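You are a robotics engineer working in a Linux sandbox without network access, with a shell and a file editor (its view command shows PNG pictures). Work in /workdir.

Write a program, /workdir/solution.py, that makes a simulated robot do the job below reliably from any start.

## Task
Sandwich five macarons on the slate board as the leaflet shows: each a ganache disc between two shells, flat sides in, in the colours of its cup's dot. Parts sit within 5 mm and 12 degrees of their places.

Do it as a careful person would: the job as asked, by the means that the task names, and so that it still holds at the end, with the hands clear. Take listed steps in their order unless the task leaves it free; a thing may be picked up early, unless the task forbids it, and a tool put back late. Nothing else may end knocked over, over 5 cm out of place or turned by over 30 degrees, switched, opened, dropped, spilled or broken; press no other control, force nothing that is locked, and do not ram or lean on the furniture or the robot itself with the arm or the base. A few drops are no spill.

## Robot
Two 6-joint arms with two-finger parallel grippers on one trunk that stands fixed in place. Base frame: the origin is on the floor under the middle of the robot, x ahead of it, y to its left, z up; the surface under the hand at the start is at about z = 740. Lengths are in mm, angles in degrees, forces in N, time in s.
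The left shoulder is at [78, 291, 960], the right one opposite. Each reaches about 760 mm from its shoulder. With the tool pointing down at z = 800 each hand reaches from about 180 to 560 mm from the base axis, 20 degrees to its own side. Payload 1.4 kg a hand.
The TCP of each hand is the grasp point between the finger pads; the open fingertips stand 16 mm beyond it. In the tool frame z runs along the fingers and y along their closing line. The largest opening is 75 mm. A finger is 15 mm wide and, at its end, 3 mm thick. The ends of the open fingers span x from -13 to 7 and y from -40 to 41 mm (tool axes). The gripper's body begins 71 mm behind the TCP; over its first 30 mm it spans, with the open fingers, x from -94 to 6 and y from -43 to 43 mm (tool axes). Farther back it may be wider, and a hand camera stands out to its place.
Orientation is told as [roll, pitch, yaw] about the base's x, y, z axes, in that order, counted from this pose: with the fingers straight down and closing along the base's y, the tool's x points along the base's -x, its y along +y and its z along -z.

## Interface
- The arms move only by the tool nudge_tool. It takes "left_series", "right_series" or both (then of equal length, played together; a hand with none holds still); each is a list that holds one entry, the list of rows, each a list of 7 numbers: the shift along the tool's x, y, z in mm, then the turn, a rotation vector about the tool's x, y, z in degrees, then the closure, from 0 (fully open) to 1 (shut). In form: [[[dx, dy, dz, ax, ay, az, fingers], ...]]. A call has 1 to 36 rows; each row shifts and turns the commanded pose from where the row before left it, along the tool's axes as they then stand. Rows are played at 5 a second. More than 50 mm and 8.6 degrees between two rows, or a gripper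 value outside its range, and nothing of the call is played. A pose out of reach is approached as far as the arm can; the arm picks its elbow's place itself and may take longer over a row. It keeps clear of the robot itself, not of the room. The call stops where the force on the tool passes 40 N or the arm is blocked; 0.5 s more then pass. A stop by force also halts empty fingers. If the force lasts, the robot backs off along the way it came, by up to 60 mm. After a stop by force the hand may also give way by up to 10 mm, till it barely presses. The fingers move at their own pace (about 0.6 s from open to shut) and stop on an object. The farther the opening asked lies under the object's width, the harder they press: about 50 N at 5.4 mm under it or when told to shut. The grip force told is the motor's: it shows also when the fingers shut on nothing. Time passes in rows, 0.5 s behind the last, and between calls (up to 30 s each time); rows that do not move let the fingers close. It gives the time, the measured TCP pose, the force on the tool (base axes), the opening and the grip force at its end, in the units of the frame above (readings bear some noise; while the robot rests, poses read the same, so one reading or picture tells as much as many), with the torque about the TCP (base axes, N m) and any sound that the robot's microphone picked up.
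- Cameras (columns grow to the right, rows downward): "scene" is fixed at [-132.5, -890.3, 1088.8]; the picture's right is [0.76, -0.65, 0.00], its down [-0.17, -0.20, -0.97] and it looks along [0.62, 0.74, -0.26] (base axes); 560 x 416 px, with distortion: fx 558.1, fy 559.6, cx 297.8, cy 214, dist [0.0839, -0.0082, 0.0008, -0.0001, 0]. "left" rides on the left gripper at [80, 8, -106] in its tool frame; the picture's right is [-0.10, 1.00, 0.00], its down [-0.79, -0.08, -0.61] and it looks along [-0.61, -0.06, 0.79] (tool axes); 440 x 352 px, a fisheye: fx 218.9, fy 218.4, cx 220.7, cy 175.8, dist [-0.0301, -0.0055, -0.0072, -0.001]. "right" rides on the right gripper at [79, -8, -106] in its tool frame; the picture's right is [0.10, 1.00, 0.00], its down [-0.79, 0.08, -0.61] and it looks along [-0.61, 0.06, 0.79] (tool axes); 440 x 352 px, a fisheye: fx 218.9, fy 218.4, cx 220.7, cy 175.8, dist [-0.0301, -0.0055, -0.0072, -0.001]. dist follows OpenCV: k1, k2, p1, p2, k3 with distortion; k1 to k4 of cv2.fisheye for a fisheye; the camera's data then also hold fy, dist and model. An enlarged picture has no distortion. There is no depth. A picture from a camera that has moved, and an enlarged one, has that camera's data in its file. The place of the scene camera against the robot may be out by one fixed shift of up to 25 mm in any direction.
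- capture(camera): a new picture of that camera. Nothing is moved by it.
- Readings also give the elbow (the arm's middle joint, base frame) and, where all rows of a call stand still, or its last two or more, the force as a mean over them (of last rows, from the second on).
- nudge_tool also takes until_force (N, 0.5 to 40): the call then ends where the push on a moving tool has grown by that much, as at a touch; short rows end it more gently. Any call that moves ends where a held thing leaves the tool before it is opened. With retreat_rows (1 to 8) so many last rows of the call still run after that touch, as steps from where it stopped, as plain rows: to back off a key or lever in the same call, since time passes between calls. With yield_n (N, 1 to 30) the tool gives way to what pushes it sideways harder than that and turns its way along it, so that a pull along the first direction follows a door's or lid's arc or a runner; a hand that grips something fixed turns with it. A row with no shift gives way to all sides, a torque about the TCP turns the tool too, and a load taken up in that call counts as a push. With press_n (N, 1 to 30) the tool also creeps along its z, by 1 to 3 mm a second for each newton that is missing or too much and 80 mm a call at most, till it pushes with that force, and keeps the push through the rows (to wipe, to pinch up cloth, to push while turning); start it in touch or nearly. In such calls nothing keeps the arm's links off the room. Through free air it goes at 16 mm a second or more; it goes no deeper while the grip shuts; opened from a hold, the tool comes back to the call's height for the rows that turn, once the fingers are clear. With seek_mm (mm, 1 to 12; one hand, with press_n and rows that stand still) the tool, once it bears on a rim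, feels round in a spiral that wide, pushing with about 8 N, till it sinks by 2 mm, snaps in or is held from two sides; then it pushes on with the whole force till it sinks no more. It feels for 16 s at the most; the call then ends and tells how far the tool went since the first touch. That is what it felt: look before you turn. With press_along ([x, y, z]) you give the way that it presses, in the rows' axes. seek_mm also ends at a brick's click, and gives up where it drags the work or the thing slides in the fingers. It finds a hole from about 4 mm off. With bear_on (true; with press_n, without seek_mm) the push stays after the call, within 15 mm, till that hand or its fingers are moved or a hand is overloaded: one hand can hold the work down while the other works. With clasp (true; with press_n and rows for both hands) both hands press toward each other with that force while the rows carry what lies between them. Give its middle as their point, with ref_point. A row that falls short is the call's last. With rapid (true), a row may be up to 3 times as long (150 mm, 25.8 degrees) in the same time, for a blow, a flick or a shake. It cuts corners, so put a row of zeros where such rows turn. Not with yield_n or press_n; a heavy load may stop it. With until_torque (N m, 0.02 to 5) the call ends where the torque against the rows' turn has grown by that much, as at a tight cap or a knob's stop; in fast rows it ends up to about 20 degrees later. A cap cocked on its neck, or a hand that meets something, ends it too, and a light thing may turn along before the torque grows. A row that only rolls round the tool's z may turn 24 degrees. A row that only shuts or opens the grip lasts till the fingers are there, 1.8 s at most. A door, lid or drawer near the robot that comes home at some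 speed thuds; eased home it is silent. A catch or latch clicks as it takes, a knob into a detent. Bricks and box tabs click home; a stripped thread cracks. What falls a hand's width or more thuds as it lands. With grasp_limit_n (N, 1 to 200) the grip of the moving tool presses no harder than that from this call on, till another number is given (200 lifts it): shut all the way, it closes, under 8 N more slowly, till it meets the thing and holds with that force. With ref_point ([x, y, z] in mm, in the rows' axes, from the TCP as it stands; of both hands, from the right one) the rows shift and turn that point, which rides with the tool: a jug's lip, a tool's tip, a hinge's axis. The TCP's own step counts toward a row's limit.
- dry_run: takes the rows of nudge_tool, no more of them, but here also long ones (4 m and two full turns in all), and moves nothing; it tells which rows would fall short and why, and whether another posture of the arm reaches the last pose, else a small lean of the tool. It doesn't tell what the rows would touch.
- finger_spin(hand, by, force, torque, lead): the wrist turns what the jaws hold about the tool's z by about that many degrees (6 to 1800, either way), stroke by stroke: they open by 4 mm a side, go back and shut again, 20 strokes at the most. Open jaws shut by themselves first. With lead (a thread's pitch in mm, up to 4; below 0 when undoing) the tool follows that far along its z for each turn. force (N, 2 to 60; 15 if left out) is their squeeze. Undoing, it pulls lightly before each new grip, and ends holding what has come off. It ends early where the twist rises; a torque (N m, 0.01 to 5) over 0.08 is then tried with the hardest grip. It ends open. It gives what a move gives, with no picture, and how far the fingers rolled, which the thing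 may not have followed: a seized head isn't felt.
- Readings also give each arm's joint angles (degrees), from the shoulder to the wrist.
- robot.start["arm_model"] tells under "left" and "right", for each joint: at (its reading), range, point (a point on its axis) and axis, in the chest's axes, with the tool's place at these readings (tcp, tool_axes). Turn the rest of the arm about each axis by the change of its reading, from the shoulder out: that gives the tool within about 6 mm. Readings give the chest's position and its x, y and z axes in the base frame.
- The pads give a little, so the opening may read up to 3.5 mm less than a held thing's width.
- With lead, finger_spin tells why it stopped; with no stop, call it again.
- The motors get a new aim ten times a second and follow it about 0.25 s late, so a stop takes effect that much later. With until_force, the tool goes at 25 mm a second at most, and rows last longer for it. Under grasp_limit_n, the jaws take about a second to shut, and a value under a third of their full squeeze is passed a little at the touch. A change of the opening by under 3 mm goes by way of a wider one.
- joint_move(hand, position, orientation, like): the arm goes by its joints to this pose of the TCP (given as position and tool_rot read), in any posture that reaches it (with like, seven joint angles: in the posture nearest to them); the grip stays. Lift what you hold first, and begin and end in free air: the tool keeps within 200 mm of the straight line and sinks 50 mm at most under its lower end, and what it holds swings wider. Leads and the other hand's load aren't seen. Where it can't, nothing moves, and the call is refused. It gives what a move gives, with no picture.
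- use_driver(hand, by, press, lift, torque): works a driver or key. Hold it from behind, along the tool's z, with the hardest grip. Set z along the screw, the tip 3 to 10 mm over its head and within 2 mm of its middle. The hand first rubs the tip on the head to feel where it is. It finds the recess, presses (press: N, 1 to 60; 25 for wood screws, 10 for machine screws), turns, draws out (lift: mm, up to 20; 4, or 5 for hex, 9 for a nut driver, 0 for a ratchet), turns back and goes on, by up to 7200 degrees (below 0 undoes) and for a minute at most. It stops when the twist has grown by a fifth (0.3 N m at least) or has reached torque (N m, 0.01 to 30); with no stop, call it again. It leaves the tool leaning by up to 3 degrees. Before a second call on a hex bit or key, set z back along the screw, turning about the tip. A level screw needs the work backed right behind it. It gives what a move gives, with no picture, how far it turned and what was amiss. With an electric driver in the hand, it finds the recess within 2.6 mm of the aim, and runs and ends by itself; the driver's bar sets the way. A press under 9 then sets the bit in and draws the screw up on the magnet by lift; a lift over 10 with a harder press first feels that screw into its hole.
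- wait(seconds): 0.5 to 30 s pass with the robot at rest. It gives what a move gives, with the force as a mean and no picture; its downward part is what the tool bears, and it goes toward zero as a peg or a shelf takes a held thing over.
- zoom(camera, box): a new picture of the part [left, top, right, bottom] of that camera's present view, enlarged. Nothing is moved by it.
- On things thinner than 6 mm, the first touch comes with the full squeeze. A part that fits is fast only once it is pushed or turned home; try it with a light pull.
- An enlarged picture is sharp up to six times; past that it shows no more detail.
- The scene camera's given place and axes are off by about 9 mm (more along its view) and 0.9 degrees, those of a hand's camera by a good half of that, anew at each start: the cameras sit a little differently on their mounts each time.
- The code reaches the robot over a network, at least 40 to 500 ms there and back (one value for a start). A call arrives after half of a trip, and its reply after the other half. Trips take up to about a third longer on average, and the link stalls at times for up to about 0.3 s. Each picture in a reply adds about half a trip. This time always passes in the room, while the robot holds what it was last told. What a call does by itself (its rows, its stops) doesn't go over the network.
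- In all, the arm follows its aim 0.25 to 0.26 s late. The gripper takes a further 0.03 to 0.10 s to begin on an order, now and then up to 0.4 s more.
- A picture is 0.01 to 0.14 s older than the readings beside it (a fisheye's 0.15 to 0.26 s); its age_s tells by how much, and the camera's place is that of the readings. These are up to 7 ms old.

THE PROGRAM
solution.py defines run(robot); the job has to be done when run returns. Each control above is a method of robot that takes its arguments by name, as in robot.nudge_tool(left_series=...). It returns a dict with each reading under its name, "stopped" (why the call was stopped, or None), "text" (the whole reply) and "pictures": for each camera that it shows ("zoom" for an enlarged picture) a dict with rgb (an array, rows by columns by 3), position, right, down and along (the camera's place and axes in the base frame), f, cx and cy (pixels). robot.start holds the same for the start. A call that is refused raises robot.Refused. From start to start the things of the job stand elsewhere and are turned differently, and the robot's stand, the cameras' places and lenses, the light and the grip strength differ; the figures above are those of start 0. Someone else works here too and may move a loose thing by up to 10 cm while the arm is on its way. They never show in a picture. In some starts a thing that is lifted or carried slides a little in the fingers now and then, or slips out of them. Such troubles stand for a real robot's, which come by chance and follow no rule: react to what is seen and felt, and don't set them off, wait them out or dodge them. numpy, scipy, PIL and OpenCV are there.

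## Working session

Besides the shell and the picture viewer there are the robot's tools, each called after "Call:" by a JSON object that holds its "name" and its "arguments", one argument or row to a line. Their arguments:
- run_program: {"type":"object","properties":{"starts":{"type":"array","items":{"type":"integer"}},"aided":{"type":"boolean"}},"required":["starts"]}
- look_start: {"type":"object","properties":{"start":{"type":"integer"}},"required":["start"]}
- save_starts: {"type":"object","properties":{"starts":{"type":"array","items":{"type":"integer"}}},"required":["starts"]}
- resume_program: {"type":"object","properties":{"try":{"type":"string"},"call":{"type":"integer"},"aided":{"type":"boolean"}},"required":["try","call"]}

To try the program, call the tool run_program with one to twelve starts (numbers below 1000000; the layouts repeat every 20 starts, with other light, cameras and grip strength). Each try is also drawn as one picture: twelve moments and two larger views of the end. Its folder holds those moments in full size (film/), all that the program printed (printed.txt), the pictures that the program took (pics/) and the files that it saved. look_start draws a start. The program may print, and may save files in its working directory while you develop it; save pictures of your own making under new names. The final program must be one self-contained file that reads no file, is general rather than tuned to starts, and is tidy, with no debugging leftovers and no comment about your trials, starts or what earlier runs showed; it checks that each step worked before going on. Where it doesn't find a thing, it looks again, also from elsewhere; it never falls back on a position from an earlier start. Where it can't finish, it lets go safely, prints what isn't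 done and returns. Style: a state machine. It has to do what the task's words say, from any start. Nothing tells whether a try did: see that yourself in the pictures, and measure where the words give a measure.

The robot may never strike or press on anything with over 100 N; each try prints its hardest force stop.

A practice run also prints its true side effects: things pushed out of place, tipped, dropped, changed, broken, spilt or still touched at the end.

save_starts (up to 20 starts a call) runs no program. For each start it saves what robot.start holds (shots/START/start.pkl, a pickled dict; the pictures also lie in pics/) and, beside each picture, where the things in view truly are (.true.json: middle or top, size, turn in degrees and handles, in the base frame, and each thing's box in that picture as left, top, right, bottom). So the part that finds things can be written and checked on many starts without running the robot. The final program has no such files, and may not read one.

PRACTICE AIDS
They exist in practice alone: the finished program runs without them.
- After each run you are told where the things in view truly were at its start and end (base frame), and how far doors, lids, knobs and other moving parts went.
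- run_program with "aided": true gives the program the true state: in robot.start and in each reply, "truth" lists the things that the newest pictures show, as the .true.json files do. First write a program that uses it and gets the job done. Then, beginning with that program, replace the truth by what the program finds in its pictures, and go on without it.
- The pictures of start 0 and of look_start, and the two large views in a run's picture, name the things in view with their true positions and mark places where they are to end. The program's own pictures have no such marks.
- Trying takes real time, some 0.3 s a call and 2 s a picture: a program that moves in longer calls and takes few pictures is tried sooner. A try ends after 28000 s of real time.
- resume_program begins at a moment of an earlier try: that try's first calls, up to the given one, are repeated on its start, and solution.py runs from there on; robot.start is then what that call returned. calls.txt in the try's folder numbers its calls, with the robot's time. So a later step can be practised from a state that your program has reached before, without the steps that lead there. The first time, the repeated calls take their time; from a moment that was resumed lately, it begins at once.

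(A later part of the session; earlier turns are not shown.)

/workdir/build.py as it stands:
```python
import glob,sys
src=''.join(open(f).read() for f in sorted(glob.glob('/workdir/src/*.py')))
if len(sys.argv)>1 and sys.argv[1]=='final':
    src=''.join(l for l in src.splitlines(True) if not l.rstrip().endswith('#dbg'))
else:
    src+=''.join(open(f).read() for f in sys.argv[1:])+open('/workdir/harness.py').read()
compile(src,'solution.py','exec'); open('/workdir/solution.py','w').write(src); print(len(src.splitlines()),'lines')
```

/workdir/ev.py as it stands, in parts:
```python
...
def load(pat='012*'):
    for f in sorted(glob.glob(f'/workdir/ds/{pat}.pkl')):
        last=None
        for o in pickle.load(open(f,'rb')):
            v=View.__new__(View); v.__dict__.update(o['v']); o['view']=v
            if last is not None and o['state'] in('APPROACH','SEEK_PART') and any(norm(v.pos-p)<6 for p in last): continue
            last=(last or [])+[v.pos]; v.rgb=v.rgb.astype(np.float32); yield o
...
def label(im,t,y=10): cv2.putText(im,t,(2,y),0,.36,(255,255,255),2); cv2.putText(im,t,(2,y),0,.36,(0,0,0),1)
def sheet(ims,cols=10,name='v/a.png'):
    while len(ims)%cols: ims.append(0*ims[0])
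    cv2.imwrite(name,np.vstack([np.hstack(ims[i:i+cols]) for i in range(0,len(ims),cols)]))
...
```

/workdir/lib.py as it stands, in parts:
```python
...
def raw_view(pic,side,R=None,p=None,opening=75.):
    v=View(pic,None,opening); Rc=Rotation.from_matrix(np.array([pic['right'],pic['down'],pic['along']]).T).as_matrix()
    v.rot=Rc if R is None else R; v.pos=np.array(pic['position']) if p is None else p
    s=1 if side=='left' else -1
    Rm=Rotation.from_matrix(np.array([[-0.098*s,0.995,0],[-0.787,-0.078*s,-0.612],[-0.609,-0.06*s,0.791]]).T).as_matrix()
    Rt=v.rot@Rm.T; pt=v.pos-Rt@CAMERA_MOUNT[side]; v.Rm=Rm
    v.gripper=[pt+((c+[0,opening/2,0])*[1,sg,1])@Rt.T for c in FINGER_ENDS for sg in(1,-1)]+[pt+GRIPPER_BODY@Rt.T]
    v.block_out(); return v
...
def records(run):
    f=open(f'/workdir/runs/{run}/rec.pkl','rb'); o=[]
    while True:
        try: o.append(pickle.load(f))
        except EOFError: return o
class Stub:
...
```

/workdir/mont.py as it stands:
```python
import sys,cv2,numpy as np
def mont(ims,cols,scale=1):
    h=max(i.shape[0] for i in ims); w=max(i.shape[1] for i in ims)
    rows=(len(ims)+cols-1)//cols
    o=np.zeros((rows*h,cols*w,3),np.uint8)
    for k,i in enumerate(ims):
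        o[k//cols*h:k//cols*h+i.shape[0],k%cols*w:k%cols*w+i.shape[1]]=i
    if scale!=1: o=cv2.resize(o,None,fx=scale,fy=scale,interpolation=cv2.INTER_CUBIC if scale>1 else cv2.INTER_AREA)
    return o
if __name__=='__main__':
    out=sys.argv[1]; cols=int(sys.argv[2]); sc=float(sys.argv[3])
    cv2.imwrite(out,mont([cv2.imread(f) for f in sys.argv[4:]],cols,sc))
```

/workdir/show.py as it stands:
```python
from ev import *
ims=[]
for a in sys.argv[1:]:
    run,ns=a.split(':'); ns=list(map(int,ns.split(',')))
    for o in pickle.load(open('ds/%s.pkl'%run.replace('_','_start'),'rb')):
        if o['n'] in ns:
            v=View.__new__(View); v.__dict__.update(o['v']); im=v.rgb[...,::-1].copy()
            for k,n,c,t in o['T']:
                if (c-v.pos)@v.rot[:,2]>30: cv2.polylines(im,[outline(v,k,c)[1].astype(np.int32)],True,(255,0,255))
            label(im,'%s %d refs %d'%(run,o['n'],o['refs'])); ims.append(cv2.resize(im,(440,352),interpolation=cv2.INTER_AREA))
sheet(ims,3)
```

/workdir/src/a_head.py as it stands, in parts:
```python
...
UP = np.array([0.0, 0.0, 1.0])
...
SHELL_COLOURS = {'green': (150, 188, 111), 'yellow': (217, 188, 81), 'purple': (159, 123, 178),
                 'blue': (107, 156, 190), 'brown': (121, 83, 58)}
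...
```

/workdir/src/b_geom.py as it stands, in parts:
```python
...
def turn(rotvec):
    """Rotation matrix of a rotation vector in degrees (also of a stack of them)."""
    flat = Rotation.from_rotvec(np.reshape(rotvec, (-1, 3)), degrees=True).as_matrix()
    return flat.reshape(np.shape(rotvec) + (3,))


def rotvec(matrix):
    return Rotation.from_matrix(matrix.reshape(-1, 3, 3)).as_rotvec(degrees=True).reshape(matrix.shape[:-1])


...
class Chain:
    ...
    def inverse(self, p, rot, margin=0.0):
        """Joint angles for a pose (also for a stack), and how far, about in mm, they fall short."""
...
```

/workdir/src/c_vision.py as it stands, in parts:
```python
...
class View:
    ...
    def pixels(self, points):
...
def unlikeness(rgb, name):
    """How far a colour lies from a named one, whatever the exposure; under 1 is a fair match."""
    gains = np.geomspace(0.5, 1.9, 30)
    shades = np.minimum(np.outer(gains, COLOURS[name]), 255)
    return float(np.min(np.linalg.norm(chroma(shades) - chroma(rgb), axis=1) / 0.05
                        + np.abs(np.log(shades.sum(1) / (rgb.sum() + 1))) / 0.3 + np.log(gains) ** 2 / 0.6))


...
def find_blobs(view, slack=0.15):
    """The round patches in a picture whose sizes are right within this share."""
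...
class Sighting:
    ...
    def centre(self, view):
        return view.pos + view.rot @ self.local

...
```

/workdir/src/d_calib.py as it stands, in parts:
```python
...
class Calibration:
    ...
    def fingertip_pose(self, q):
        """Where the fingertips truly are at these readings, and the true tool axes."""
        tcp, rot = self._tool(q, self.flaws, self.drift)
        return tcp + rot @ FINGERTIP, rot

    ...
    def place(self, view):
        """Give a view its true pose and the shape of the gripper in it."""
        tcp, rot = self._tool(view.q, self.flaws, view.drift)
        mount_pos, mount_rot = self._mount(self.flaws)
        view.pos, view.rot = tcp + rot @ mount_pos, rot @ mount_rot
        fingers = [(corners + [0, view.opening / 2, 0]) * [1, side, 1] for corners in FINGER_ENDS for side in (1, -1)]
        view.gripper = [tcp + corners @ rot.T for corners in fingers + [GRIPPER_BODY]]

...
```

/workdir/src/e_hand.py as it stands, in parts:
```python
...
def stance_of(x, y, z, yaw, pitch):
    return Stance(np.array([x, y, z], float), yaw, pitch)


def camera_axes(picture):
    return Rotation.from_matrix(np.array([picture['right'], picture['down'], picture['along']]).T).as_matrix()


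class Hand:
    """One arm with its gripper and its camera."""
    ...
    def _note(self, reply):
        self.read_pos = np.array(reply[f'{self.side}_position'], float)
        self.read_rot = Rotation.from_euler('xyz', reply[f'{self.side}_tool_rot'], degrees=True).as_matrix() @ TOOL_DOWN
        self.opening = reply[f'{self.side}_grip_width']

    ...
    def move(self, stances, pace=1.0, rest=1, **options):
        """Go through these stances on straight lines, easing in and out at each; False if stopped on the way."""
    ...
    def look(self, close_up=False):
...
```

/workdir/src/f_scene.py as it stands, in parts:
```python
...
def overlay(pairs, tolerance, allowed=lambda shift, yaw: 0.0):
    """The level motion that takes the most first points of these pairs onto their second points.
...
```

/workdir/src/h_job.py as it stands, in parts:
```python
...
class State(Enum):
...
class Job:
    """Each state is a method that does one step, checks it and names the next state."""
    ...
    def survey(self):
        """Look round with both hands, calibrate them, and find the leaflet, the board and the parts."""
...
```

```bash
cd /workdir && python3 - <<'E'
from lib import *
R=records('012_start15')
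rob=Stub(R[0][2]); H={s:Hand(rob,s) for s in('left','right')}
for i in list(range(1,60))+list(range(222,245)):
    n,kw,r=R[i]
    if n=='nudge_tool':
        s='left' if 'left_series' in kw else 'right'; h=H[s]; h._note(r); last=h.read_pos.copy()
        print(i,s[0],len(kw[s+'_series'][0]),r['clock'],r[s+'_position'],r[s+'_joint angles'],r['stopped'])
    else:
        p=list(r['pictures'].values())[0]; h=H[kw['camera']]
        rr=camera_axes(p)@h.model.mount_rot.T; rp=p['position']-h.camera_bias-rr@h.model.mount_pos
        print('    ',i,n,rp-h.read_pos,p['age_s'])
E
```

```text
1 l 13 3.2 [205.7, 513.8, 983.2] [-55.2, 6.2, 0.0, 97.3, 76.1, 90.7, -0.3] None
2 r 13 6.4 [333.5, -399.5, 970.8] [-22.8, -35.5, 0.0, 146.9, 12.7, 83.7, -4.7] None
     3 capture [ 0.16  0.53 -0.17] 0.18
     4 zoom [ 0.25  0.53 -0.16] 0.186
5 r 10 9.3 [294.4, -341.0, 909.0] [-10.1, -10.5, 0.0, 129.8, 44.9, 91.1, 4.7] None
     6 capture [ 0.18  0.11 -0.33] 0.187
7 r 9 11.8 [302.9, -249.8, 892.7] [10.8, -21.5, 0.0, 145.0, 25.2, 87.8, -3.3] None
     8 capture [ 0.24  0.29 -0.38] 0.164
     9 zoom [ 0.24  0.29 -0.38] 0.17
10 r 8 14.3 [275.9, -127.9, 907.6] [35.5, 6.8, 0.0, 113.4, 55.0, 92.5, 30.1] None
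     11 capture [-0.25  0.23 -0.19] 0.182
12 r 12 19.8 [338.3, -25.4, 877.2] [44.2, 11.5, 0.0, 119.8, 15.6, 88.6, -1.7] None
     13 capture [-0.07  0.43 -0.33] 0.176
     14 zoom [-0.06  0.44 -0.31] 0.159
15 r 13 23.3 [312.1, -108.9, 872.3] [35.1, 12.3, 0.0, 115.1, 42.9, 96.4, 42.7] None
     16 capture [-0.33  0.15 -0.1 ] 0.168
17 r 8 25.6 [323.9, -262.9, 854.3] [7.3, -4.5, 0.0, 139.2, 23.1, 85.3, -13.5] None
     18 capture [ 0.06  0.29 -0.21] 0.169
19 r 11 28.6 [297.3, -527.6, 868.8] [-42.1, 15.7, 0.0, 111.8, 41.3, 88.5, -19.0] None
     20 capture [ 0.14  0.28 -0.16] 0.189
21 r 7 30.7 [376.9, -515.1, 856.5] [-35.4, 13.1, 0.0, 122.5, 13.0, 83.1, -15.4] None
     22 capture [ 0.39  0.28 -0.47] 0.18
     23 zoom [ 0.39  0.26 -0.47] 0.187
24 r 13 34.3 [277.2, -456.1, 979.9] [-34.8, 7.0, 0.0, 96.9, 74.4, 90.9, -2.0] None
25 l 17 38.3 [321.2, 254.6, 970.2] [13.5, -43.2, 0.0, 149.6, 17.8, 97.0, 4.7] None
     26 capture [ 0.19 -0.23 -0.36] 0.19
     27 zoom [ 0.19 -0.23 -0.35] 0.196
28 l 11 41.4 [319.9, 277.8, 865.8] [-2.4, -9.8, 0.0, 142.2, 25.0, 68.6, -43.0] None
     29 capture [ 0.26 -0.1  -0.15] 0.196
     30 zoom [ 0.25 -0.1  -0.15] 0.193
31 l 9 44.1 [419.6, 153.6, 857.3] [23.8, 14.5, 0.0, 120.3, 14.5, 96.8, 11.7] None
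     32 capture [-0.13  0.21  0.02] 0.203
     33 zoom [-0.13  0.22  0.02] 0.22
34 l 7 46.4 [283.4, 142.9, 870.9] [33.7, 4.8, 0.0, 124.2, 41.2, 94.8, 28.1] None
     35 capture [-0.   -0.3   0.04] 0.198
36 l 6 48.3 [318.3, 21.3, 865.2] [51.3, 20.8, 0.0, 106.5, 39.3, 111.9, 58.8] None
     37 capture [-0.03 -0.08 -0.07] 0.21
     38 zoom [-0.02 -0.16 -0.05] 0.206
39 l 13 51.8 [289.7, -35.8, 877.8] [55.8, 23.1, 0.0, 100.4, 35.3, 91.9, 5.7] None
     40 capture [ 0.15 -0.34  0.04] 0.215
41 l 24 65.4 [224.2, 525.7, 981.1] [-54.3, 8.7, 0.0, 94.6, 74.1, 88.9, -1.9] None
42 r 13 68.6 [326.8, -378.9, 994.3] [-15.7, -41.4, 0.0, 145.0, 18.3, 90.7, -2.1] None
     43 capture [ 0.37  0.35 -0.53] 0.179
     44 zoom [ 0.46  0.33 -0.49] 0.185
45 r 10 71.5 [290.2, -320.4, 926.6] [-4.2, -14.1, 0.0, 128.6, 48.8, 93.4, 8.7] None
     46 capture [ 0.22  0.4  -0.13] 0.172
47 r 9 74.0 [298.3, -225.2, 911.0] [18.4, -23.7, 0.0, 142.2, 29.0, 92.0, 1.7] None
     48 capture [0.09 0.14 0.05] 0.173
     49 zoom [0.09 0.15 0.05] 0.169
50 r 8 76.5 [270.6, -100.6, 924.4] [40.2, 7.1, 0.0, 108.9, 57.5, 92.7, 33.1] None
     51 capture [ 0.09  0.23 -0.07] 0.171
52 r 11 87.4 [459.9, -39.3, 893.4] [31.9, 27.8, 0.0, 93.1, 26.5, 83.3, -12.5] None
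     53 capture [ 0.11  0.52 -0.11] 0.172
     54 zoom [ 0.08  0.55 -0.09] 0.178
55 r 13 90.9 [434.0, -123.7, 885.4] [24.3, 31.8, 0.0, 84.5, 53.1, 95.6, 31.8] None
     56 capture [ 0.22  0.09 -0.09] 0.177
57 r 8 93.2 [441.6, -273.1, 873.6] [3.6, 17.6, 0.0, 109.3, 31.2, 84.7, -16.6] None
     58 capture [-0.08 -0.01 -0.26] 0.175
59 r 11 96.2 [419.0, -536.9, 884.6] [-32.5, 35.6, 0.0, 78.7, 53.5, 89.8, -9.7] None
     222 zoom [ 65.87 282.22 -60.23] 0.162
223 r 12 323.6 [275.1, -455.3, 984.0] [-34.6, 5.8, 0.0, 97.3, 74.5, 91.5, -1.2] None
224 l 21 328.6 [598.6, 39.4, 830.1] [25.2, 72.5, 0.0, 26.0, 53.2, 87.7, -1.0] None
     225 zoom [-1.17  0.78 -1.81] 0.196
226 l 4 330.2 [531.1, 37.7, 878.0] [28.3, 47.8, 0.0, 62.1, 42.4, 87.1, -0.9] None
     227 capture [ 0.88 -0.58  1.81] 0.189
228 l 4 332.4 [554.1, 58.6, 828.4] [25.4, 52.3, 0.0, 65.4, 33.8, 87.8, -0.9] None
     229 zoom [ 0.05  0.06 -0.16] 0.197
230 l 3 333.9 [561.0, 58.9, 879.2] [25.1, 51.6, 0.0, 55.1, 44.5, 87.7, -1.1] None
     231 capture [-0.36  0.18  0.04] 0.207
232 l 4 336.5 [601.6, 39.9, 833.2] [25.0, 72.6, 0.0, 25.4, 53.1, 87.6, -0.9] None
     233 zoom [-0.38  0.32 -0.29] 0.197
234 l 4 338.2 [527.0, 42.7, 872.9] [28.1, 48.1, 0.0, 62.2, 43.7, 87.4, -0.8] None
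     235 capture [ 0.86 -0.19  2.64] 0.21
236 l 4 341.0 [570.8, 50.7, 830.1] [25.4, 57.3, 0.0, 55.7, 38.1, 87.7, -0.8] None
     237 zoom [ 0.28 -0.01  0.04] 0.204
238 l 3 342.5 [571.9, 51.9, 878.7] [25.2, 56.4, 0.0, 46.3, 48.6, 87.6, -0.9] None
     239 capture [-0.74  0.64 -0.13] 0.204
240 l 3 344.5 [597.1, 42.9, 827.7] [25.0, 70.9, 0.0, 29.7, 51.3, 87.9, -0.9] None
     241 zoom [-0.65  0.59 -0.01] 0.189
242 l 4 346.2 [528.9, 40.0, 880.7] [28.3, 46.9, 0.0, 62.8, 42.6, 87.6, -0.8] None
     243 capture [ 1.28 -1.02  0.36] 0.192
244 l 4 348.6 [555.6, 60.3, 828.6] [25.1, 52.5, 0.0, 65.0, 33.9, 87.5, -0.9] None
```

```bash
cd /workdir && python3 show.py 012_15:225,227,229,231,233,235
```

```text
(no output)
```

View /workdir/v/a.png

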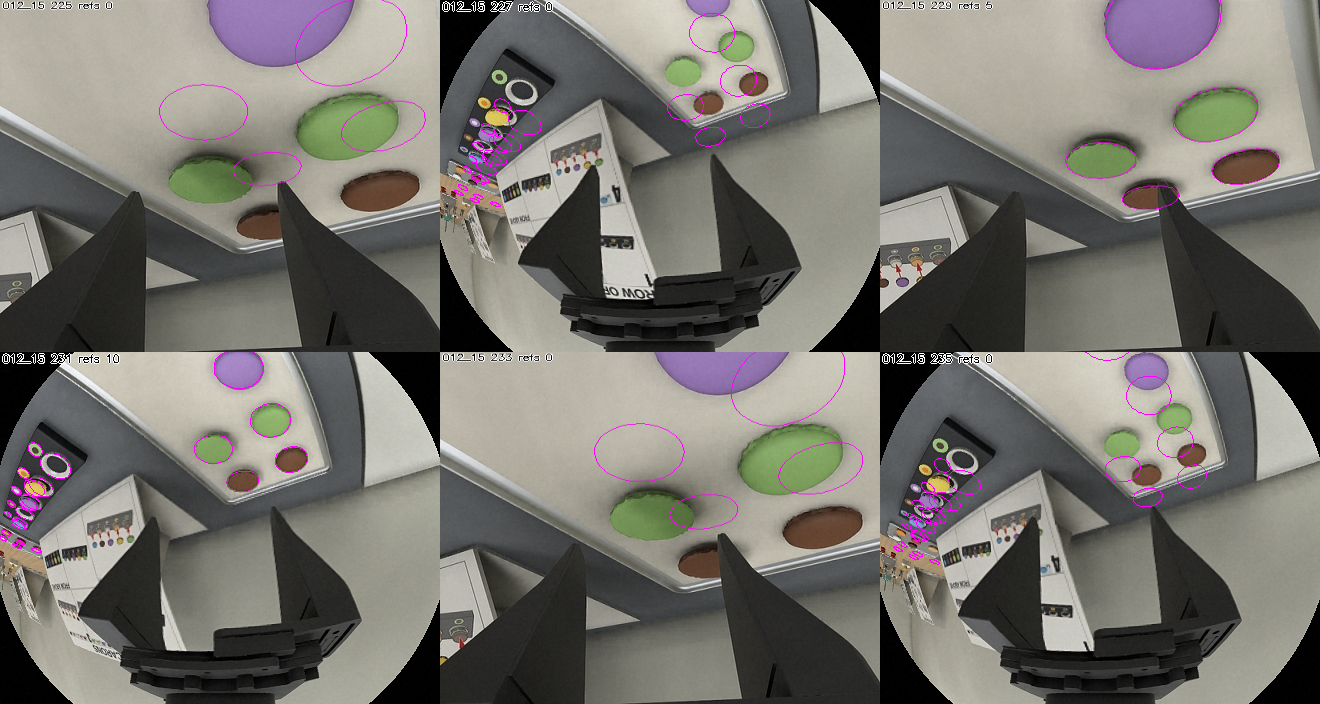

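```bash
cd /workdir && cat > t30.py <<'E'
from ev import *
from scipy.optimize import least_squares
R=records('012_start15')
for n in (225,227,229,231,233,235,237,239,241,243):
    p=list(R[n][2]['pictures'].values())[0]
    v=raw_view(p,'left'); 
    print(n,'cam read',np.array(p['position']),'along',np.array(p['along']),'f',p['f'],p['cx'],p['cy'])
    print('   ',[(t['name'][:3],t['centre'],t.get('box')) for t in R[n][2]['truth'] if t['name'][:3] in('gre','tra','bak','sla') ])
print(R[225][2]['truth'][0])
E
python3 t30.py; sed -n '/pic 222/,/pic 237/p' runs/012_start15/log.txt | cut -c1-170
```

```text
225 cam read [495.  103.  885.6] along [ 0.78 -0.48 -0.41] f 355.0 221.6 259.9
    [('sla', [475.0, -255.0, 749.0], None), ('gre', [602.0, 44.0, 749.0], None), ('gre', [600.0, 112.0, 749.0], None)]
227 cam read [433.4 106.3 936.5] along [ 0.75 -0.53 -0.41] f 218.9 220.7 175.8
    [('sla', [475.0, -255.0, 749.0], None), ('gre', [602.0, 44.0, 749.0], None), ('gre', [600.0, 112.0, 749.0], None)]
229 cam read [451.3 121.9 884.3] along [ 0.78 -0.48 -0.4 ] f 355.0 221.6 259.9
    [('sla', [475.0, -255.0, 749.0], None), ('gre', [602.0, 44.0, 749.0], None), ('gre', [600.0, 112.0, 749.0], None)]
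231 cam read [457.5 122.2 934.9] along [ 0.78 -0.48 -0.4 ] f 218.9 220.7 175.8
    [('sla', [475.0, -255.0, 749.0], None), ('gre', [602.0, 44.0, 749.0], None), ('gre', [600.0, 112.0, 749.0], None)]
233 cam read [497.8 103.1 888.3] along [ 0.78 -0.48 -0.4 ] f 355.0 221.6 259.9
    [('sla', [475.0, -255.0, 749.0], None), ('gre', [602.0, 44.0, 749.0], None), ('gre', [600.0, 112.0, 749.0], None)]
235 cam read [430.2 110.  935.8] along [ 0.74 -0.51 -0.43] f 218.9 220.7 175.8
    [('sla', [475.0, -255.0, 749.0], None), ('gre', [602.0, 44.0, 749.0], None), ('gre', [600.0, 112.0, 749.0], None)]
237 cam read [467.9 114.  885.5] along [ 0.78 -0.48 -0.4 ] f 355.0 221.6 259.9
    [('sla', [475.0, -255.0, 749.0], None), ('gre', [602.0, 44.0, 749.0], None), ('gre', [600.0, 112.0, 749.0], None)]
239 cam read [468.3 115.7 934.7] along [ 0.78 -0.48 -0.4 ] f 218.9 220.7 175.8
    [('sla', [475.0, -255.0, 749.0], None), ('gre', [602.0, 44.0, 749.0], None), ('gre', [600.0, 112.0, 749.0], None)]
241 cam read [493.7 105.6 885.2] along [ 0.78 -0.47 -0.41] f 355.0 221.6 259.9
    [('sla', [475.0, -255.0, 749.0], None), ('gre', [602.0, 44.0, 749.0], None), ('gre', [600.0, 112.0, 749.0], None)]
243 cam read [431.2 107.3 938.1] along [ 0.75 -0.52 -0.41] f 218.9 220.7 175.8
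    [('sla', [475.0, -255.0, 749.0], None), ('gre', [602.0, 44.0, 749.0], None), ('gre', [600.0, 112.0, 749.0], None)]
{'name': 'slate board', 'centre': [475.0, -255.0, 749.0], 'size': [336.0, 86.0, 19.0], 'yaw': -91.0, 'tilt': 0, 'foot_top_z': [740.0, 759.0]}
 pic 222 zoom right
  obs ['purl 1.0'] 8 drift [-0.5 -0.6 -0.3] z [-3.   0.4 -0.4  0.1 -0.4 -0.3 -0.4 -0. ]
  board 7 of 7 [ 0. -0. -0.] [0.1 0.1 0. ]
  check [-2.6 -1.  -0.9] 1.0 ('TRUE', (array([-5.5, -0.8,  1. ]), 173))
== CHOOSE purple lower shell
  plan green lower shell left 25.0 None 2.327349419485146
 move r 12 {} t 323.6 F [-0.1, 0.3, -1.7] w 75.0 0.1  
   to [ 265. -443.  965.] -35 0 miss [-4. -0.  2.]
== APPROACH green lower shell
 move l 21 {} t 328.6 F [-3.0, 0.7, -0.5] w 54.0 0.1  
   to [587.5  49.5 805. ] -25 25 miss [-0.7 -0.6  1.1]
 pic 225 zoom left
  obs [] 0 drift [0. 0. 0.] z []
== SEEK_PART green lower shell
 move l 4 {} t 330.2 F [2.6, -1.2, 1.4] w 75.0 0.1  
   to [520.   48.3 855. ] -29 25 miss [-0.8 -0.7 -0.6]
 pic 227 capture left
  obs [] 0 drift [0. 0. 0.] z []
  find green lower shell [545.2  68.    0. ] 2.27 0.00
  find brown lower shell [600.4  71.4   0. ] 3.09 0.00
  find green upper shell [542.1 128.    0. ] 2.35 0.00
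  find purple upper shell [ 441.9 -315.9    0. ] 5.17 0.00
  find brown upper shell [596.6 129.7   0. ] 3.19 0.00
== CHOOSE green lower shell
  plan green lower shell left 25.0 None 2.215230824404647
== APPROACH green lower shell
 move l 4 {} t 332.4 F [-1.8, -0.1, 0.6] w 54.0 0.1  
   to [542.7  69.2 805. ] -26 25 miss [-0.6 -0.6  0. ]
 pic 229 zoom left
  obs ['puru -1.0'] 1 drift [-0.5 -0.9 -0.1] z [-1.5]
== SEEK_PART green lower shell
 move l 3 {} t 333.9 F [2.6, -1.1, -0.5] w 75.0 0.0  
   to [545.2  68.  855. ] -26 25 miss [ 2.8 -1.3  0.4]
 pic 231 capture left
  obs ['puru -1.0'] 8 drift [ 0.6 -0.6 -0. ] z [ 2.3  1.  -1.7 -1.1  0.4  1.2 -3.   0.2]
  board 6 of 7 [ 0.1  0.5 -0. ] [0.2 1.1 0. ]
  find green lower shell [590.   47.7   0. ] 1.76 0.21
  find brown lower shell [657.2  50.8   0. ] 1.87 0.07
  find green upper shell [584.4 116.9   0. ] 1.59 0.09
  find brown upper shell [650.4 119.4   0. ] 2.17 0.07
== CHOOSE green lower shell
  plan green lower shell left 25.0 None 2.261314466118844
== APPROACH green lower shell
 move l 4 {} t 336.5 F [-2.0, 0.7, 0.1] w 54.0 0.2  
   to [587.5  48.9 805. ] -25 25 miss [ 3.  -1.1  3.8]
 pic 233 zoom left
  obs [] 0 drift [0. 0. 0.] z []
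== SEEK_PART green lower shell
 move l 4 {} t 338.2 F [2.9, -1.0, 0.1] w 75.0 0.1  
   to [520.   47.7 855. ] -29 25 miss [-5.6  4.8 -5.6]
 pic 235 capture left
  obs [] 0 drift [0. 0. 0.] z []
  find green lower shell [558.   61.9   0. ] 1.53 0.16
  find green upper shell [553.8 124.6   0. ] 2.03 0.06
  find purple upper shell [494.2 122.1   0. ] 2.14 -0.27
  find brown upper shell [616.5  65.2   0. ] 2.58 0.12
== CHOOSE green lower shell
  plan green lower shell left 25.0 None 2.1348518165992783
== APPROACH green lower shell
 move l 4 {} t 341.0 F [-3.5, 1.3, 0.2] w 54.0 0.1  
   to [555.6  63.1 805. ] -26 25 miss [ 2.9 -3.2  1.1]
 pic 237 zoom left
```

```bash
cd /workdir && cat > x_lag.py <<'E'

def run(robot):
    h = Hand(robot, 'left')
    h.move([stance_of(400, 150, 900, -20, 25), stance_of(545, 68, 865, -26, 25)], rest=3)
    for rest in (1, 2, 3):
        for s in (stance_of(590, 49, 815, -25, 25), stance_of(520, 48, 865, -29, 25)):
            h.move([s], rest=rest)
            h.look(); h.look()
            if rest == 1:
                robot.wait(seconds=1.0); h.look()
E
python3 build.py x_lag.py
```

```text
1789 lines
```

Call:
{"name": "run_program", "arguments": {
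  "starts": [15],
  "aided": true
}}

```text
start 15: the program ran to its end; ended at 18 s after 23 calls; force stops 0; side effects: none; picture: runs/013_start15/film.png
truly, at the start (base frame, mm): slate board middle [474.0, -255.0, 749.0], turned -91.0 degrees; green shell middle [602.0, 44.0, 749.0], turned 92.0 degrees; chocolate ganache disc middle [512.0, -638.0, 748.0], turned -92.0 degrees; green shell middle [600.0, 112.0, 749.0], turned -88.0 degrees; yellow shell middle [402.0, 37.0, 749.0], turned 92.0 degrees; mango ganache disc middle [453.0, -554.0, 748.0], turned 163.0 degrees; yellow shell middle [399.0, 105.0, 749.0], turned -88.0 degrees; purple shell middle [536.0, 42.0, 749.0], turned 92.0 degrees; vanilla ganache disc middle [445.0, -636.0, 748.0], turned -92.0 degrees; purple shell middle [533.0, 110.0, 749.0], turned -88.0 degrees; brown shell middle [669.0, 47.0, 749.0], turned 92.0 degrees; caramel ganache disc middle [581.0, -575.0, 748.0], turned -92.0 degrees; brown shell middle [667.0, 115.0, 749.0], turned -88.0 degrees; blue shell middle [469.0, 39.0, 749.0], turned 92.0 degrees; raspberry ganache disc middle [515.0, -572.0, 748.0], turned -92.0 degrees; blue shell middle [466.0, 107.0, 749.0], turned -88.0 degrees
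truly, at the end (base frame, mm): slate board middle [474.0, -255.0, 749.0], turned -91.0 degrees; green shell middle [602.0, 44.0, 749.0], turned 92.0 degrees; chocolate ganache disc middle [512.0, -638.0, 748.0], turned -92.0 degrees; green shell middle [600.0, 112.0, 749.0], turned -88.0 degrees; yellow shell middle [402.0, 37.0, 749.0], turned 92.0 degrees; mango ganache disc middle [453.0, -554.0, 748.0], turned 163.0 degrees; yellow shell middle [399.0, 105.0, 749.0], turned -88.0 degrees; purple shell middle [536.0, 42.0, 749.0], turned 92.0 degrees; vanilla ganache disc middle [445.0, -636.0, 748.0], turned -92.0 degrees; purple shell middle [533.0, 110.0, 749.0], turned -88.0 degrees; brown shell middle [669.0, 47.0, 749.0], turned 92.0 degrees; caramel ganache disc middle [581.0, -575.0, 748.0], turned -92.0 degrees; brown shell middle [667.0, 115.0, 749.0], turned -88.0 degrees; blue shell middle [469.0, 39.0, 749.0], turned 92.0 degrees; raspberry ganache disc middle [515.0, -572.0, 748.0], turned -92.0 degrees; blue shell middle [466.0, 107.0, 749.0], turned -88.0 degrees
```

```bash
cd /workdir && python3 - <<'E'
from ev import *
R=records('013_start15'); ims=[]
for i,(n,kw,r) in enumerate(R[1:],1):
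    if n=='capture':
        p=r['pictures']['left']; print('   ',i,np.array(p['position']),p['age_s'])
        im=cv2.resize(p['rgb'][...,::-1],(264,211),interpolation=cv2.INTER_AREA); label(im,str(i)); ims.append(im)
    else: print(i,n,len(kw.get('left_series',[[]])[0]),r['clock'],r['left_position'],r['left_joint angles'])
sheet(ims,5)
E
```

```text
1 nudge_tool 15 3.6 [547.4, 67.1, 890.3] [25.5, 49.3, 0.0, 56.1, 48.1, 89.7, -0.3]
2 nudge_tool 4 5.0 [597.5, 46.5, 847.9] [25.3, 74.5, 0.0, 17.8, 60.1, 90.2, 0.3]
    3 [491.7 103.9 906.2] 0.214
    4 [491.4 104.  906.6] 0.21
5 wait 0 6.9 [584.0, 52.7, 828.5] [25.3, 74.8, 0.0, 20.5, 61.2, 90.2, 0.3]
    6 [483.  107.8 895.3] 0.213
7 nudge_tool 4 8.4 [526.4, 43.6, 898.3] [28.8, 44.5, 0.0, 63.2, 43.9, 89.9, -0.5]
    8 [425.1 108.9 955.1] 0.216
    9 [425.3 108.8 955.2] 0.189
10 wait 0 10.3 [529.5, 41.7, 902.6] [28.8, 44.2, 0.0, 63.3, 43.0, 89.9, -0.5]
    11 [426.6 107.8 956.3] 0.205
12 nudge_tool 5 12.0 [599.9, 46.4, 847.4] [25.2, 73.4, 0.0, 20.3, 58.0, 90.3, 0.0]
    13 [494.2 104.  903.9] 0.194
    14 [494.  104.1 904. ] 0.191
15 nudge_tool 5 13.9 [518.8, 47.0, 886.3] [28.9, 46.6, 0.0, 61.3, 47.4, 90.0, 0.1]
    16 [420.6 109.4 950.9] 0.193
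    17 [420.6 109.3 950.6] 0.19
18 nudge_tool 6 16.0 [597.2, 46.8, 850.3] [25.3, 71.2, 0.0, 23.9, 56.7, 90.1, 0.0]
    19 [491.5 104.8 905.6] 0.202
    20 [490.  105.6 905.6] 0.208
21 nudge_tool 6 18.1 [524.4, 43.1, 891.7] [28.9, 46.2, 0.0, 61.2, 45.9, 90.0, -0.1]
    22 [425.  106.9 952.1] 0.21
    23 [425.3 106.8 951.9] 0.217
```

View /workdir/v/a.png

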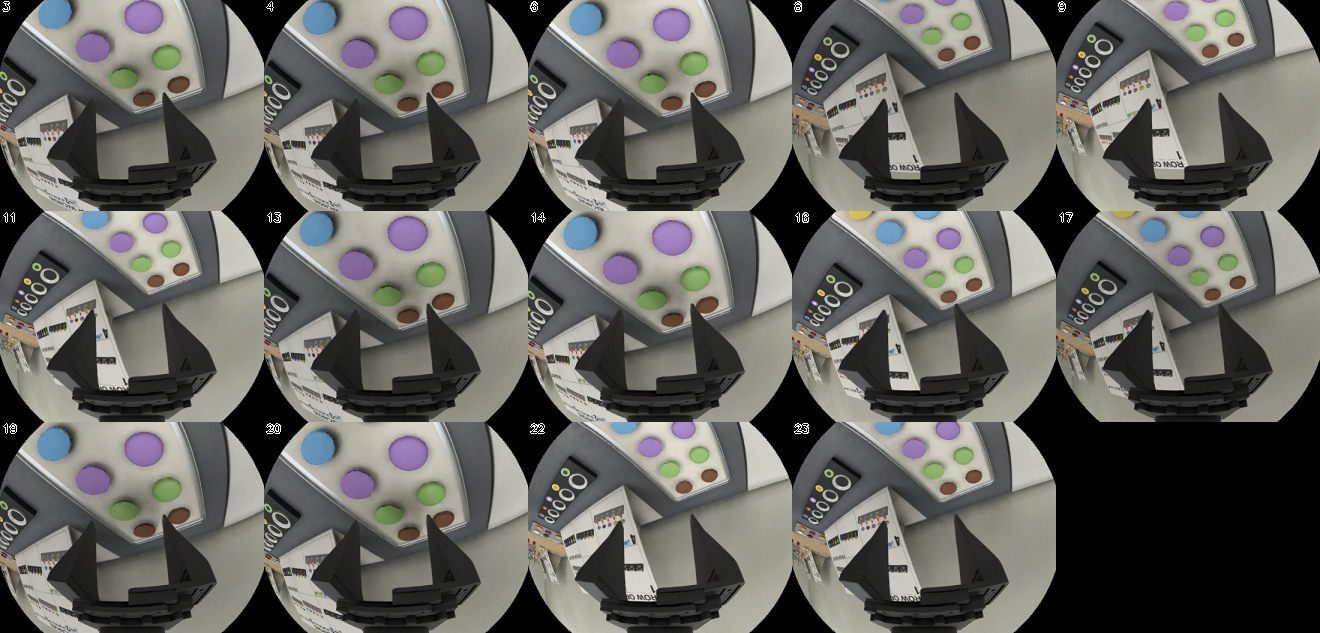

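```bash
cd /workdir && cat > t31.py <<'E'
from ev import *
from scipy.optimize import least_squares
run=sys.argv[1]; side='left'
R=records(run); h=Hand(Stub(R[0][2]),side)
def pnp(p,T):
    v=raw_view(p,side); B=[b for b in find_blobs(v,.6) if b.sort=='disc']
    P=[(min(SHELL_COLOURS,key=lambda s:unlikeness(b.colour,s)),b) for b in B]
    T=[(t['name'].split()[0],np.array(t['centre']),'lower' if t['tilt']>90 else 'upper') for t in T if 'shell' in t['name']]
    pairs=[(b.centre,c) for n,b in P for m,c,k in T if n==m]; px=[v.pixels(b.centre) for n,b in P for m,c,k in T if n==m]
    M,fits=overlay(pairs,22,lambda s,y:-abs(y)/10)
    p0,r0=v.pos.copy(),v.rot.copy()
    def put(x): v.pos=p0+x[:3]; v.rot=turn(x[3:])@r0
    def f(x): put(x); return np.r_[np.ravel([v.pixels(pairs[i][1]+2*UP)-px[i] for i in fits]),x[3:]/10]
    x=least_squares(f,np.zeros(6)).x; put(x)
    return v,len(fits),np.abs(f(x)[:-3]).mean()
for i,(n,kw,r) in enumerate(R[1:],1):
    if n=='capture':
        p=r['pictures'][side]; v,k,res=pnp(p,r['truth'])
        rot=v.rot@h.model.mount_rot.T; tcp=v.pos-rot@h.model.mount_pos
        rr=camera_axes(p)@h.model.mount_rot.T; rp=p['position']-h.camera_bias-rr@h.model.mount_pos
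        q,sh=h.chain.inverse(tcp,rot); qr=h.chain.inverse(rp,rr)[0]
        print(i,k,'%.1f'%res,'tcp true-read',(tcp-rp).round(0),'rot',rotvec(rot@rr.T).round(1),'q read',qr.round(1),'dq',(q-qr).round(1))
E
python3 t31.py 013_start15; grep -A0 "^\[('" runs/012_start15/log.txt | cut -c1-900
```

```text
3 0 nan tcp true-read [ 0. -0.  1.] rot [0. 0. 0.] q read [25.3 75.5 15.6 61.4 90.1  0.3] dq [ 0.   0.8 -1.8  1.   0.   0. ]
4 0 nan tcp true-read [ 0. -0.  1.] rot [0. 0. 0.] q read [25.3 75.5 15.5 61.6 90.1  0.3] dq [ 0.   0.8 -1.8  0.9  0.   0. ]
6 5 0.2 tcp true-read [ -9.  13. -17.] rot [5.9 3.1 1.9] q read [25.3 75.3 19.5 61.8 90.2  0.3] dq [ 0.5 -1.7  6.8 -0.1  4.5  0.8]
8 5 0.1 tcp true-read [ 26. -14.  13.] rot [ 5.1 -1.8  2.7] q read [28.8 44.5 63.2 43.9 89.9 -0.4] dq [  1.8  12.7 -26.3  14.5   6.8   1.5]
9 5 0.1 tcp true-read [ 29. -15.  18.] rot [ 4.7 -2.5  2.6] q read [28.8 44.5 63.2 43.9 89.9 -0.4] dq [  1.8  13.1 -27.6  14.8   6.7   1.3]
11 6 0.1 tcp true-read [  9.   2. -10.] rot [5.5 1.8 2.4] q read [28.8 44.2 63.3 43.2 89.9 -0.4] dq [  0.8   7.7 -12.6   9.2   5.    1. ]
13 0 nan tcp true-read [ 0. -0.  1.] rot [0. 0. 0.] q read [25.2 73.9 19.4 58.5 90.2  0. ] dq [ 0.   1.1 -2.3  1.3  0.   0. ]
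14 0 nan tcp true-read [ 0. -0.  1.] rot [0. 0. 0.] q read [25.2 73.7 19.8 58.4 90.2  0. ] dq [ 0.   0.9 -2.1  1.2  0.   0. ]
16 7 0.2 tcp true-read [  8.   2. -11.] rot [6.8 2.6 2.5] q read [28.9 46.7 61.1 47.5 90.   0.1] dq [  1.   10.5 -17.7  12.9   5.6   1.5]
17 7 0.1 tcp true-read [ 9.  1. -7.] rot [6.6 2.1 2.5] q read [28.9 46.7 61.1 47.4 90.   0.1] dq [  1.1  10.2 -17.9  12.8   5.7   1.5]
19 0 nan tcp true-read [ 0. -0.  1.] rot [0. 0. 0.] q read [25.2 71.7 23.4 57.  90.1  0. ] dq [ 0.   0.5 -1.2  0.7  0.   0. ]
20 0 nan tcp true-read [ 0. -0.  1.] rot [0. 0. 0.] q read [25.2 71.8 23.4 57.6 90.   0. ] dq [ 0.   0.5 -1.2  0.7  0.   0. ]
22 5 0.1 tcp true-read [18. -7.  6.] rot [ 5.1 -1.2  2.7] q read [28.9 46.3 61.1 45.8 89.9 -0.1] dq [  1.5   8.9 -17.6  10.3   6.4   1.6]
23 5 0.1 tcp true-read [17. -6.  3.] rot [ 5.2 -1.1  2.6] q read [28.9 46.3 61.1 45.7 89.9 -0.1] dq [  1.5   8.6 -16.4   9.6   6.4   1.5]
[('green', 'chocolate'), ('yellow', 'mango'), ('purple', 'vanilla'), ('brown', 'caramel'), ('blue', 'raspberry')] Mark(centre=array([ 474.4, -251.4,    0. ]), yaw=np.float64(-91.19813574874284), anchor=None) [array([ 0. , -0.3,  0.4,  2.4, -0.6,  2.3,  0.1,  0. ,  0.6,  0. , -0. , -3.1,  0.1, -0.8, -0. ,  0.1, -0.1,  6.7,  0.6,  1.6]), array([ 0.3,  0.9,  0.1,  2.3,  1.8,  1.2,  0. ,  0.1,  0.3, -1.6,  2.1, -0.1,  0.2, -1.4,  0.6,  0.7, -0.6,  1.1,  3.4,  6.7])]/workdir/t31.py:15: RuntimeWarning: Mean of empty slice.
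  return v,len(fits),np.abs(f(x)[:-3]).mean()
numpy/_core/_methods.py:144: RuntimeWarning: invalid value encountered in scalar divide
  ret = ret.dtype.type(ret / rcount)
```

```bash
cd /workdir && cat > x_lag.py <<'E'

def run(robot):
    h = Hand(robot, 'left')
    h.move([stance_of(400, 150, 900, -20, 25), stance_of(520, 48, 865, -29, 25)], rest=3)
    robot.wait(seconds=1.0); h.look()
    for pace, far in ((0.25, 590), (1, 590), (1, 575), (1, 560)):
        for s in (stance_of(far, 49, 815, -25, 25), stance_of(520, 48, 865, -29, 25)):
            h.move([s], pace=pace)
            h.look()
            for k in range(2):
                h._note(robot.wait(seconds=0.5)); h.look()
E
python3 build.py x_lag.py
cat > t32.py <<'E'
from ev import *
from scipy.optimize import least_squares
class Replay:
    class Refused(Exception): pass
    def __init__(s,R): s.R=R; s.start=R[0][2]; s.n=0
    def __getattr__(s,name):
        def call(**kw):
            s.n+=1; assert s.R[s.n][0]==name,(s.n,name,s.R[s.n][0]); return s.R[s.n][2]
        return call
import os
if not os.path.exists('f15.pkl'):
    job=Job(Replay(records('012_start15')))
    while job.survey() is State.SURVEY: pass
    pickle.dump((job.left.model.flaws,[(p.kind,p.name,p.centre) for p in job.scene.parts]),open('f15.pkl','wb'))
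flaws,T=pickle.load(open('f15.pkl','rb'))
R=records(sys.argv[1]); rob=Replay(R); h=Hand(rob,'left'); h.model.flaws=flaws
for i,(n,kw,r) in enumerate(R[1:],1):
    if n!='capture': h._note(r); print(i,n,len(kw.get('left_series',[[]])[0]),r['clock'],r['left_position'],r['left_joint angles']); continue
    rob.n=i-1; v=h.look(); B=[b for b in find_blobs(v,.6) if b.sort=='disc' and b.centre[1]>-50]
    pairs=[(b.centre,c) for b in B for k,m,c in T if m==min(SHELL_COLOURS,key=lambda s:unlikeness(b.colour,s))]
    M,fits=overlay(pairs,30,lambda s,y:-abs(y)/20)
    px=[v.pixels(pairs[j][0]) for j in fits]; q0=v.q.copy()
    def f(x):
        v.q=q0+x; h.model.place(v); return np.r_[np.ravel([v.pixels(pairs[j][1])-p for j,p in zip(fits,px)]),x/30]
    if len(fits)<4: print('   ',i,'few'); continue
    x=least_squares(f,np.zeros(6)).x
    print('      ',i,len(fits),'res %.1f'%np.abs(f(x)[:-6]).mean(),'dq',x.round(1),'dtip',(h.model.fingertip_pose(q0+x)[0]-h.model.fingertip_pose(q0)[0]).round(0))
E
python3 t32.py 013_start15
```

```text
1790 lines
1 nudge_tool 15 3.6 [547.4, 67.1, 890.3] [25.5, 49.3, 0.0, 56.1, 48.1, 89.7, -0.3]
2 nudge_tool 4 5.0 [597.5, 46.5, 847.9] [25.3, 74.5, 0.0, 17.8, 60.1, 90.2, 0.3]
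       3 6 res 0.1 dq [ 1.3 -3.7 12.4 -4.4  2.9  0.2] dtip [-18.   5. -25.]
       4 4 res 0.1 dq [ 1.3 -3.6 13.  -3.7  2.9  0.3] dtip [-23.   7. -29.]
5 wait 0 6.9 [584.0, 52.7, 828.5] [25.3, 74.8, 0.0, 20.5, 61.2, 90.2, 0.3]
       6 7 res 0.2 dq [ 1.3 -6.3 13.8 -6.   2.7  0.2] dtip [-13.   2.  -6.]
7 nudge_tool 4 8.4 [526.4, 43.6, 898.3] [28.8, 44.5, 0.0, 63.2, 43.9, 89.9, -0.5]
       8 5 res 0.1 dq [  2.3   5.3 -14.    5.5   4.2   0.5] dtip [ 22. -23.  25.]
       9 5 res 0.1 dq [  2.1   4.8 -13.8   4.9   3.9   0.3] dtip [ 24. -24.  29.]
10 wait 0 10.3 [529.5, 41.7, 902.6] [28.8, 44.2, 0.0, 63.3, 43.0, 89.9, -0.5]
       11 6 res 0.1 dq [ 1.6  2.7 -5.   2.6  3.   0.4] dtip [ 4. -9.  1.]
12 nudge_tool 5 12.0 [599.9, 46.4, 847.4] [25.2, 73.4, 0.0, 20.3, 58.0, 90.3, 0.0]
       13 4 res 0.1 dq [1.5 0.5 5.1 1.  3.3 0.5] dtip [-25.   8. -32.]
       14 4 res 0.1 dq [1.4 0.2 6.6 0.5 3.1 0.4] dtip [-27.   9. -36.]
15 nudge_tool 5 13.9 [518.8, 47.0, 886.3] [28.9, 46.6, 0.0, 61.3, 47.4, 90.0, 0.1]
       16 7 res 0.1 dq [ 1.6  4.7 -8.6  5.6  3.   0.7] dtip [ 4. -8. -0.]
       17 7 res 0.1 dq [ 1.7  4.2 -8.5  5.4  3.2  0.7] dtip [ 5. -9.  4.]
18 nudge_tool 6 16.0 [597.2, 46.8, 850.3] [25.3, 71.2, 0.0, 23.9, 56.7, 90.1, 0.0]
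       19 4 res 0.0 dq [1.3 2.4 1.9 3.  3.  0.4] dtip [-26.   9. -34.]
       20 4 res 0.0 dq [1.4 1.9 3.4 2.1 3.1 0.3] dtip [-27.   9. -37.]
21 nudge_tool 6 18.1 [524.4, 43.1, 891.7] [28.9, 46.2, 0.0, 61.2, 45.9, 90.0, -0.1]
       22 5 res 0.1 dq [ 2.2  2.8 -8.   2.8  4.1  0.6] dtip [ 13. -17.  17.]
       23 5 res 0.1 dq [ 2.2  2.7 -7.2  2.2  4.   0.6] dtip [ 13. -17.  14.]
```

Call:
{"name": "run_program", "arguments": {
  "starts": [15],
  "aided": true
}}

```text
start 15: the program ran to its end; ended at 40 s after 51 calls; force stops 0; side effects: none; picture: runs/014_start15/film.png
truly, at the start (base frame, mm): slate board middle [474.0, -255.0, 749.0], turned -91.0 degrees; green shell middle [602.0, 44.0, 749.0], turned 92.0 degrees; chocolate ganache disc middle [512.0, -638.0, 748.0], turned -92.0 degrees; green shell middle [600.0, 112.0, 749.0], turned -88.0 degrees; yellow shell middle [402.0, 37.0, 749.0], turned 92.0 degrees; mango ganache disc middle [453.0, -554.0, 748.0], turned 163.0 degrees; yellow shell middle [399.0, 105.0, 749.0], turned -88.0 degrees; purple shell middle [536.0, 42.0, 749.0], turned 92.0 degrees; vanilla ganache disc middle [445.0, -636.0, 748.0], turned -92.0 degrees; purple shell middle [533.0, 110.0, 749.0], turned -88.0 degrees; brown shell middle [669.0, 47.0, 749.0], turned 92.0 degrees; caramel ganache disc middle [581.0, -575.0, 748.0], turned -92.0 degrees; brown shell middle [667.0, 115.0, 749.0], turned -88.0 degrees; blue shell middle [469.0, 39.0, 749.0], turned 92.0 degrees; raspberry ganache disc middle [515.0, -572.0, 748.0], turned -92.0 degrees; blue shell middle [466.0, 107.0, 749.0], turned -88.0 degrees
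truly, at the end (base frame, mm): slate board middle [474.0, -255.0, 749.0], turned -91.0 degrees; green shell middle [602.0, 44.0, 749.0], turned 92.0 degrees; chocolate ganache disc middle [512.0, -638.0, 748.0], turned -92.0 degrees; green shell middle [600.0, 112.0, 749.0], turned -88.0 degrees; yellow shell middle [402.0, 37.0, 749.0], turned 92.0 degrees; mango ganache disc middle [453.0, -554.0, 748.0], turned 163.0 degrees; yellow shell middle [399.0, 105.0, 749.0], turned -88.0 degrees; purple shell middle [536.0, 42.0, 749.0], turned 92.0 degrees; vanilla ganache disc middle [445.0, -636.0, 748.0], turned -92.0 degrees; purple shell middle [533.0, 110.0, 749.0], turned -88.0 degrees; brown shell middle [669.0, 47.0, 749.0], turned 92.0 degrees; caramel ganache disc middle [581.0, -575.0, 748.0], turned -92.0 degrees; brown shell middle [667.0, 115.0, 749.0], turned -88.0 degrees; blue shell middle [469.0, 39.0, 749.0], turned 92.0 degrees; raspberry ganache disc middle [515.0, -572.0, 748.0], turned -92.0 degrees; blue shell middle [466.0, 107.0, 749.0], turned -88.0 degrees
```

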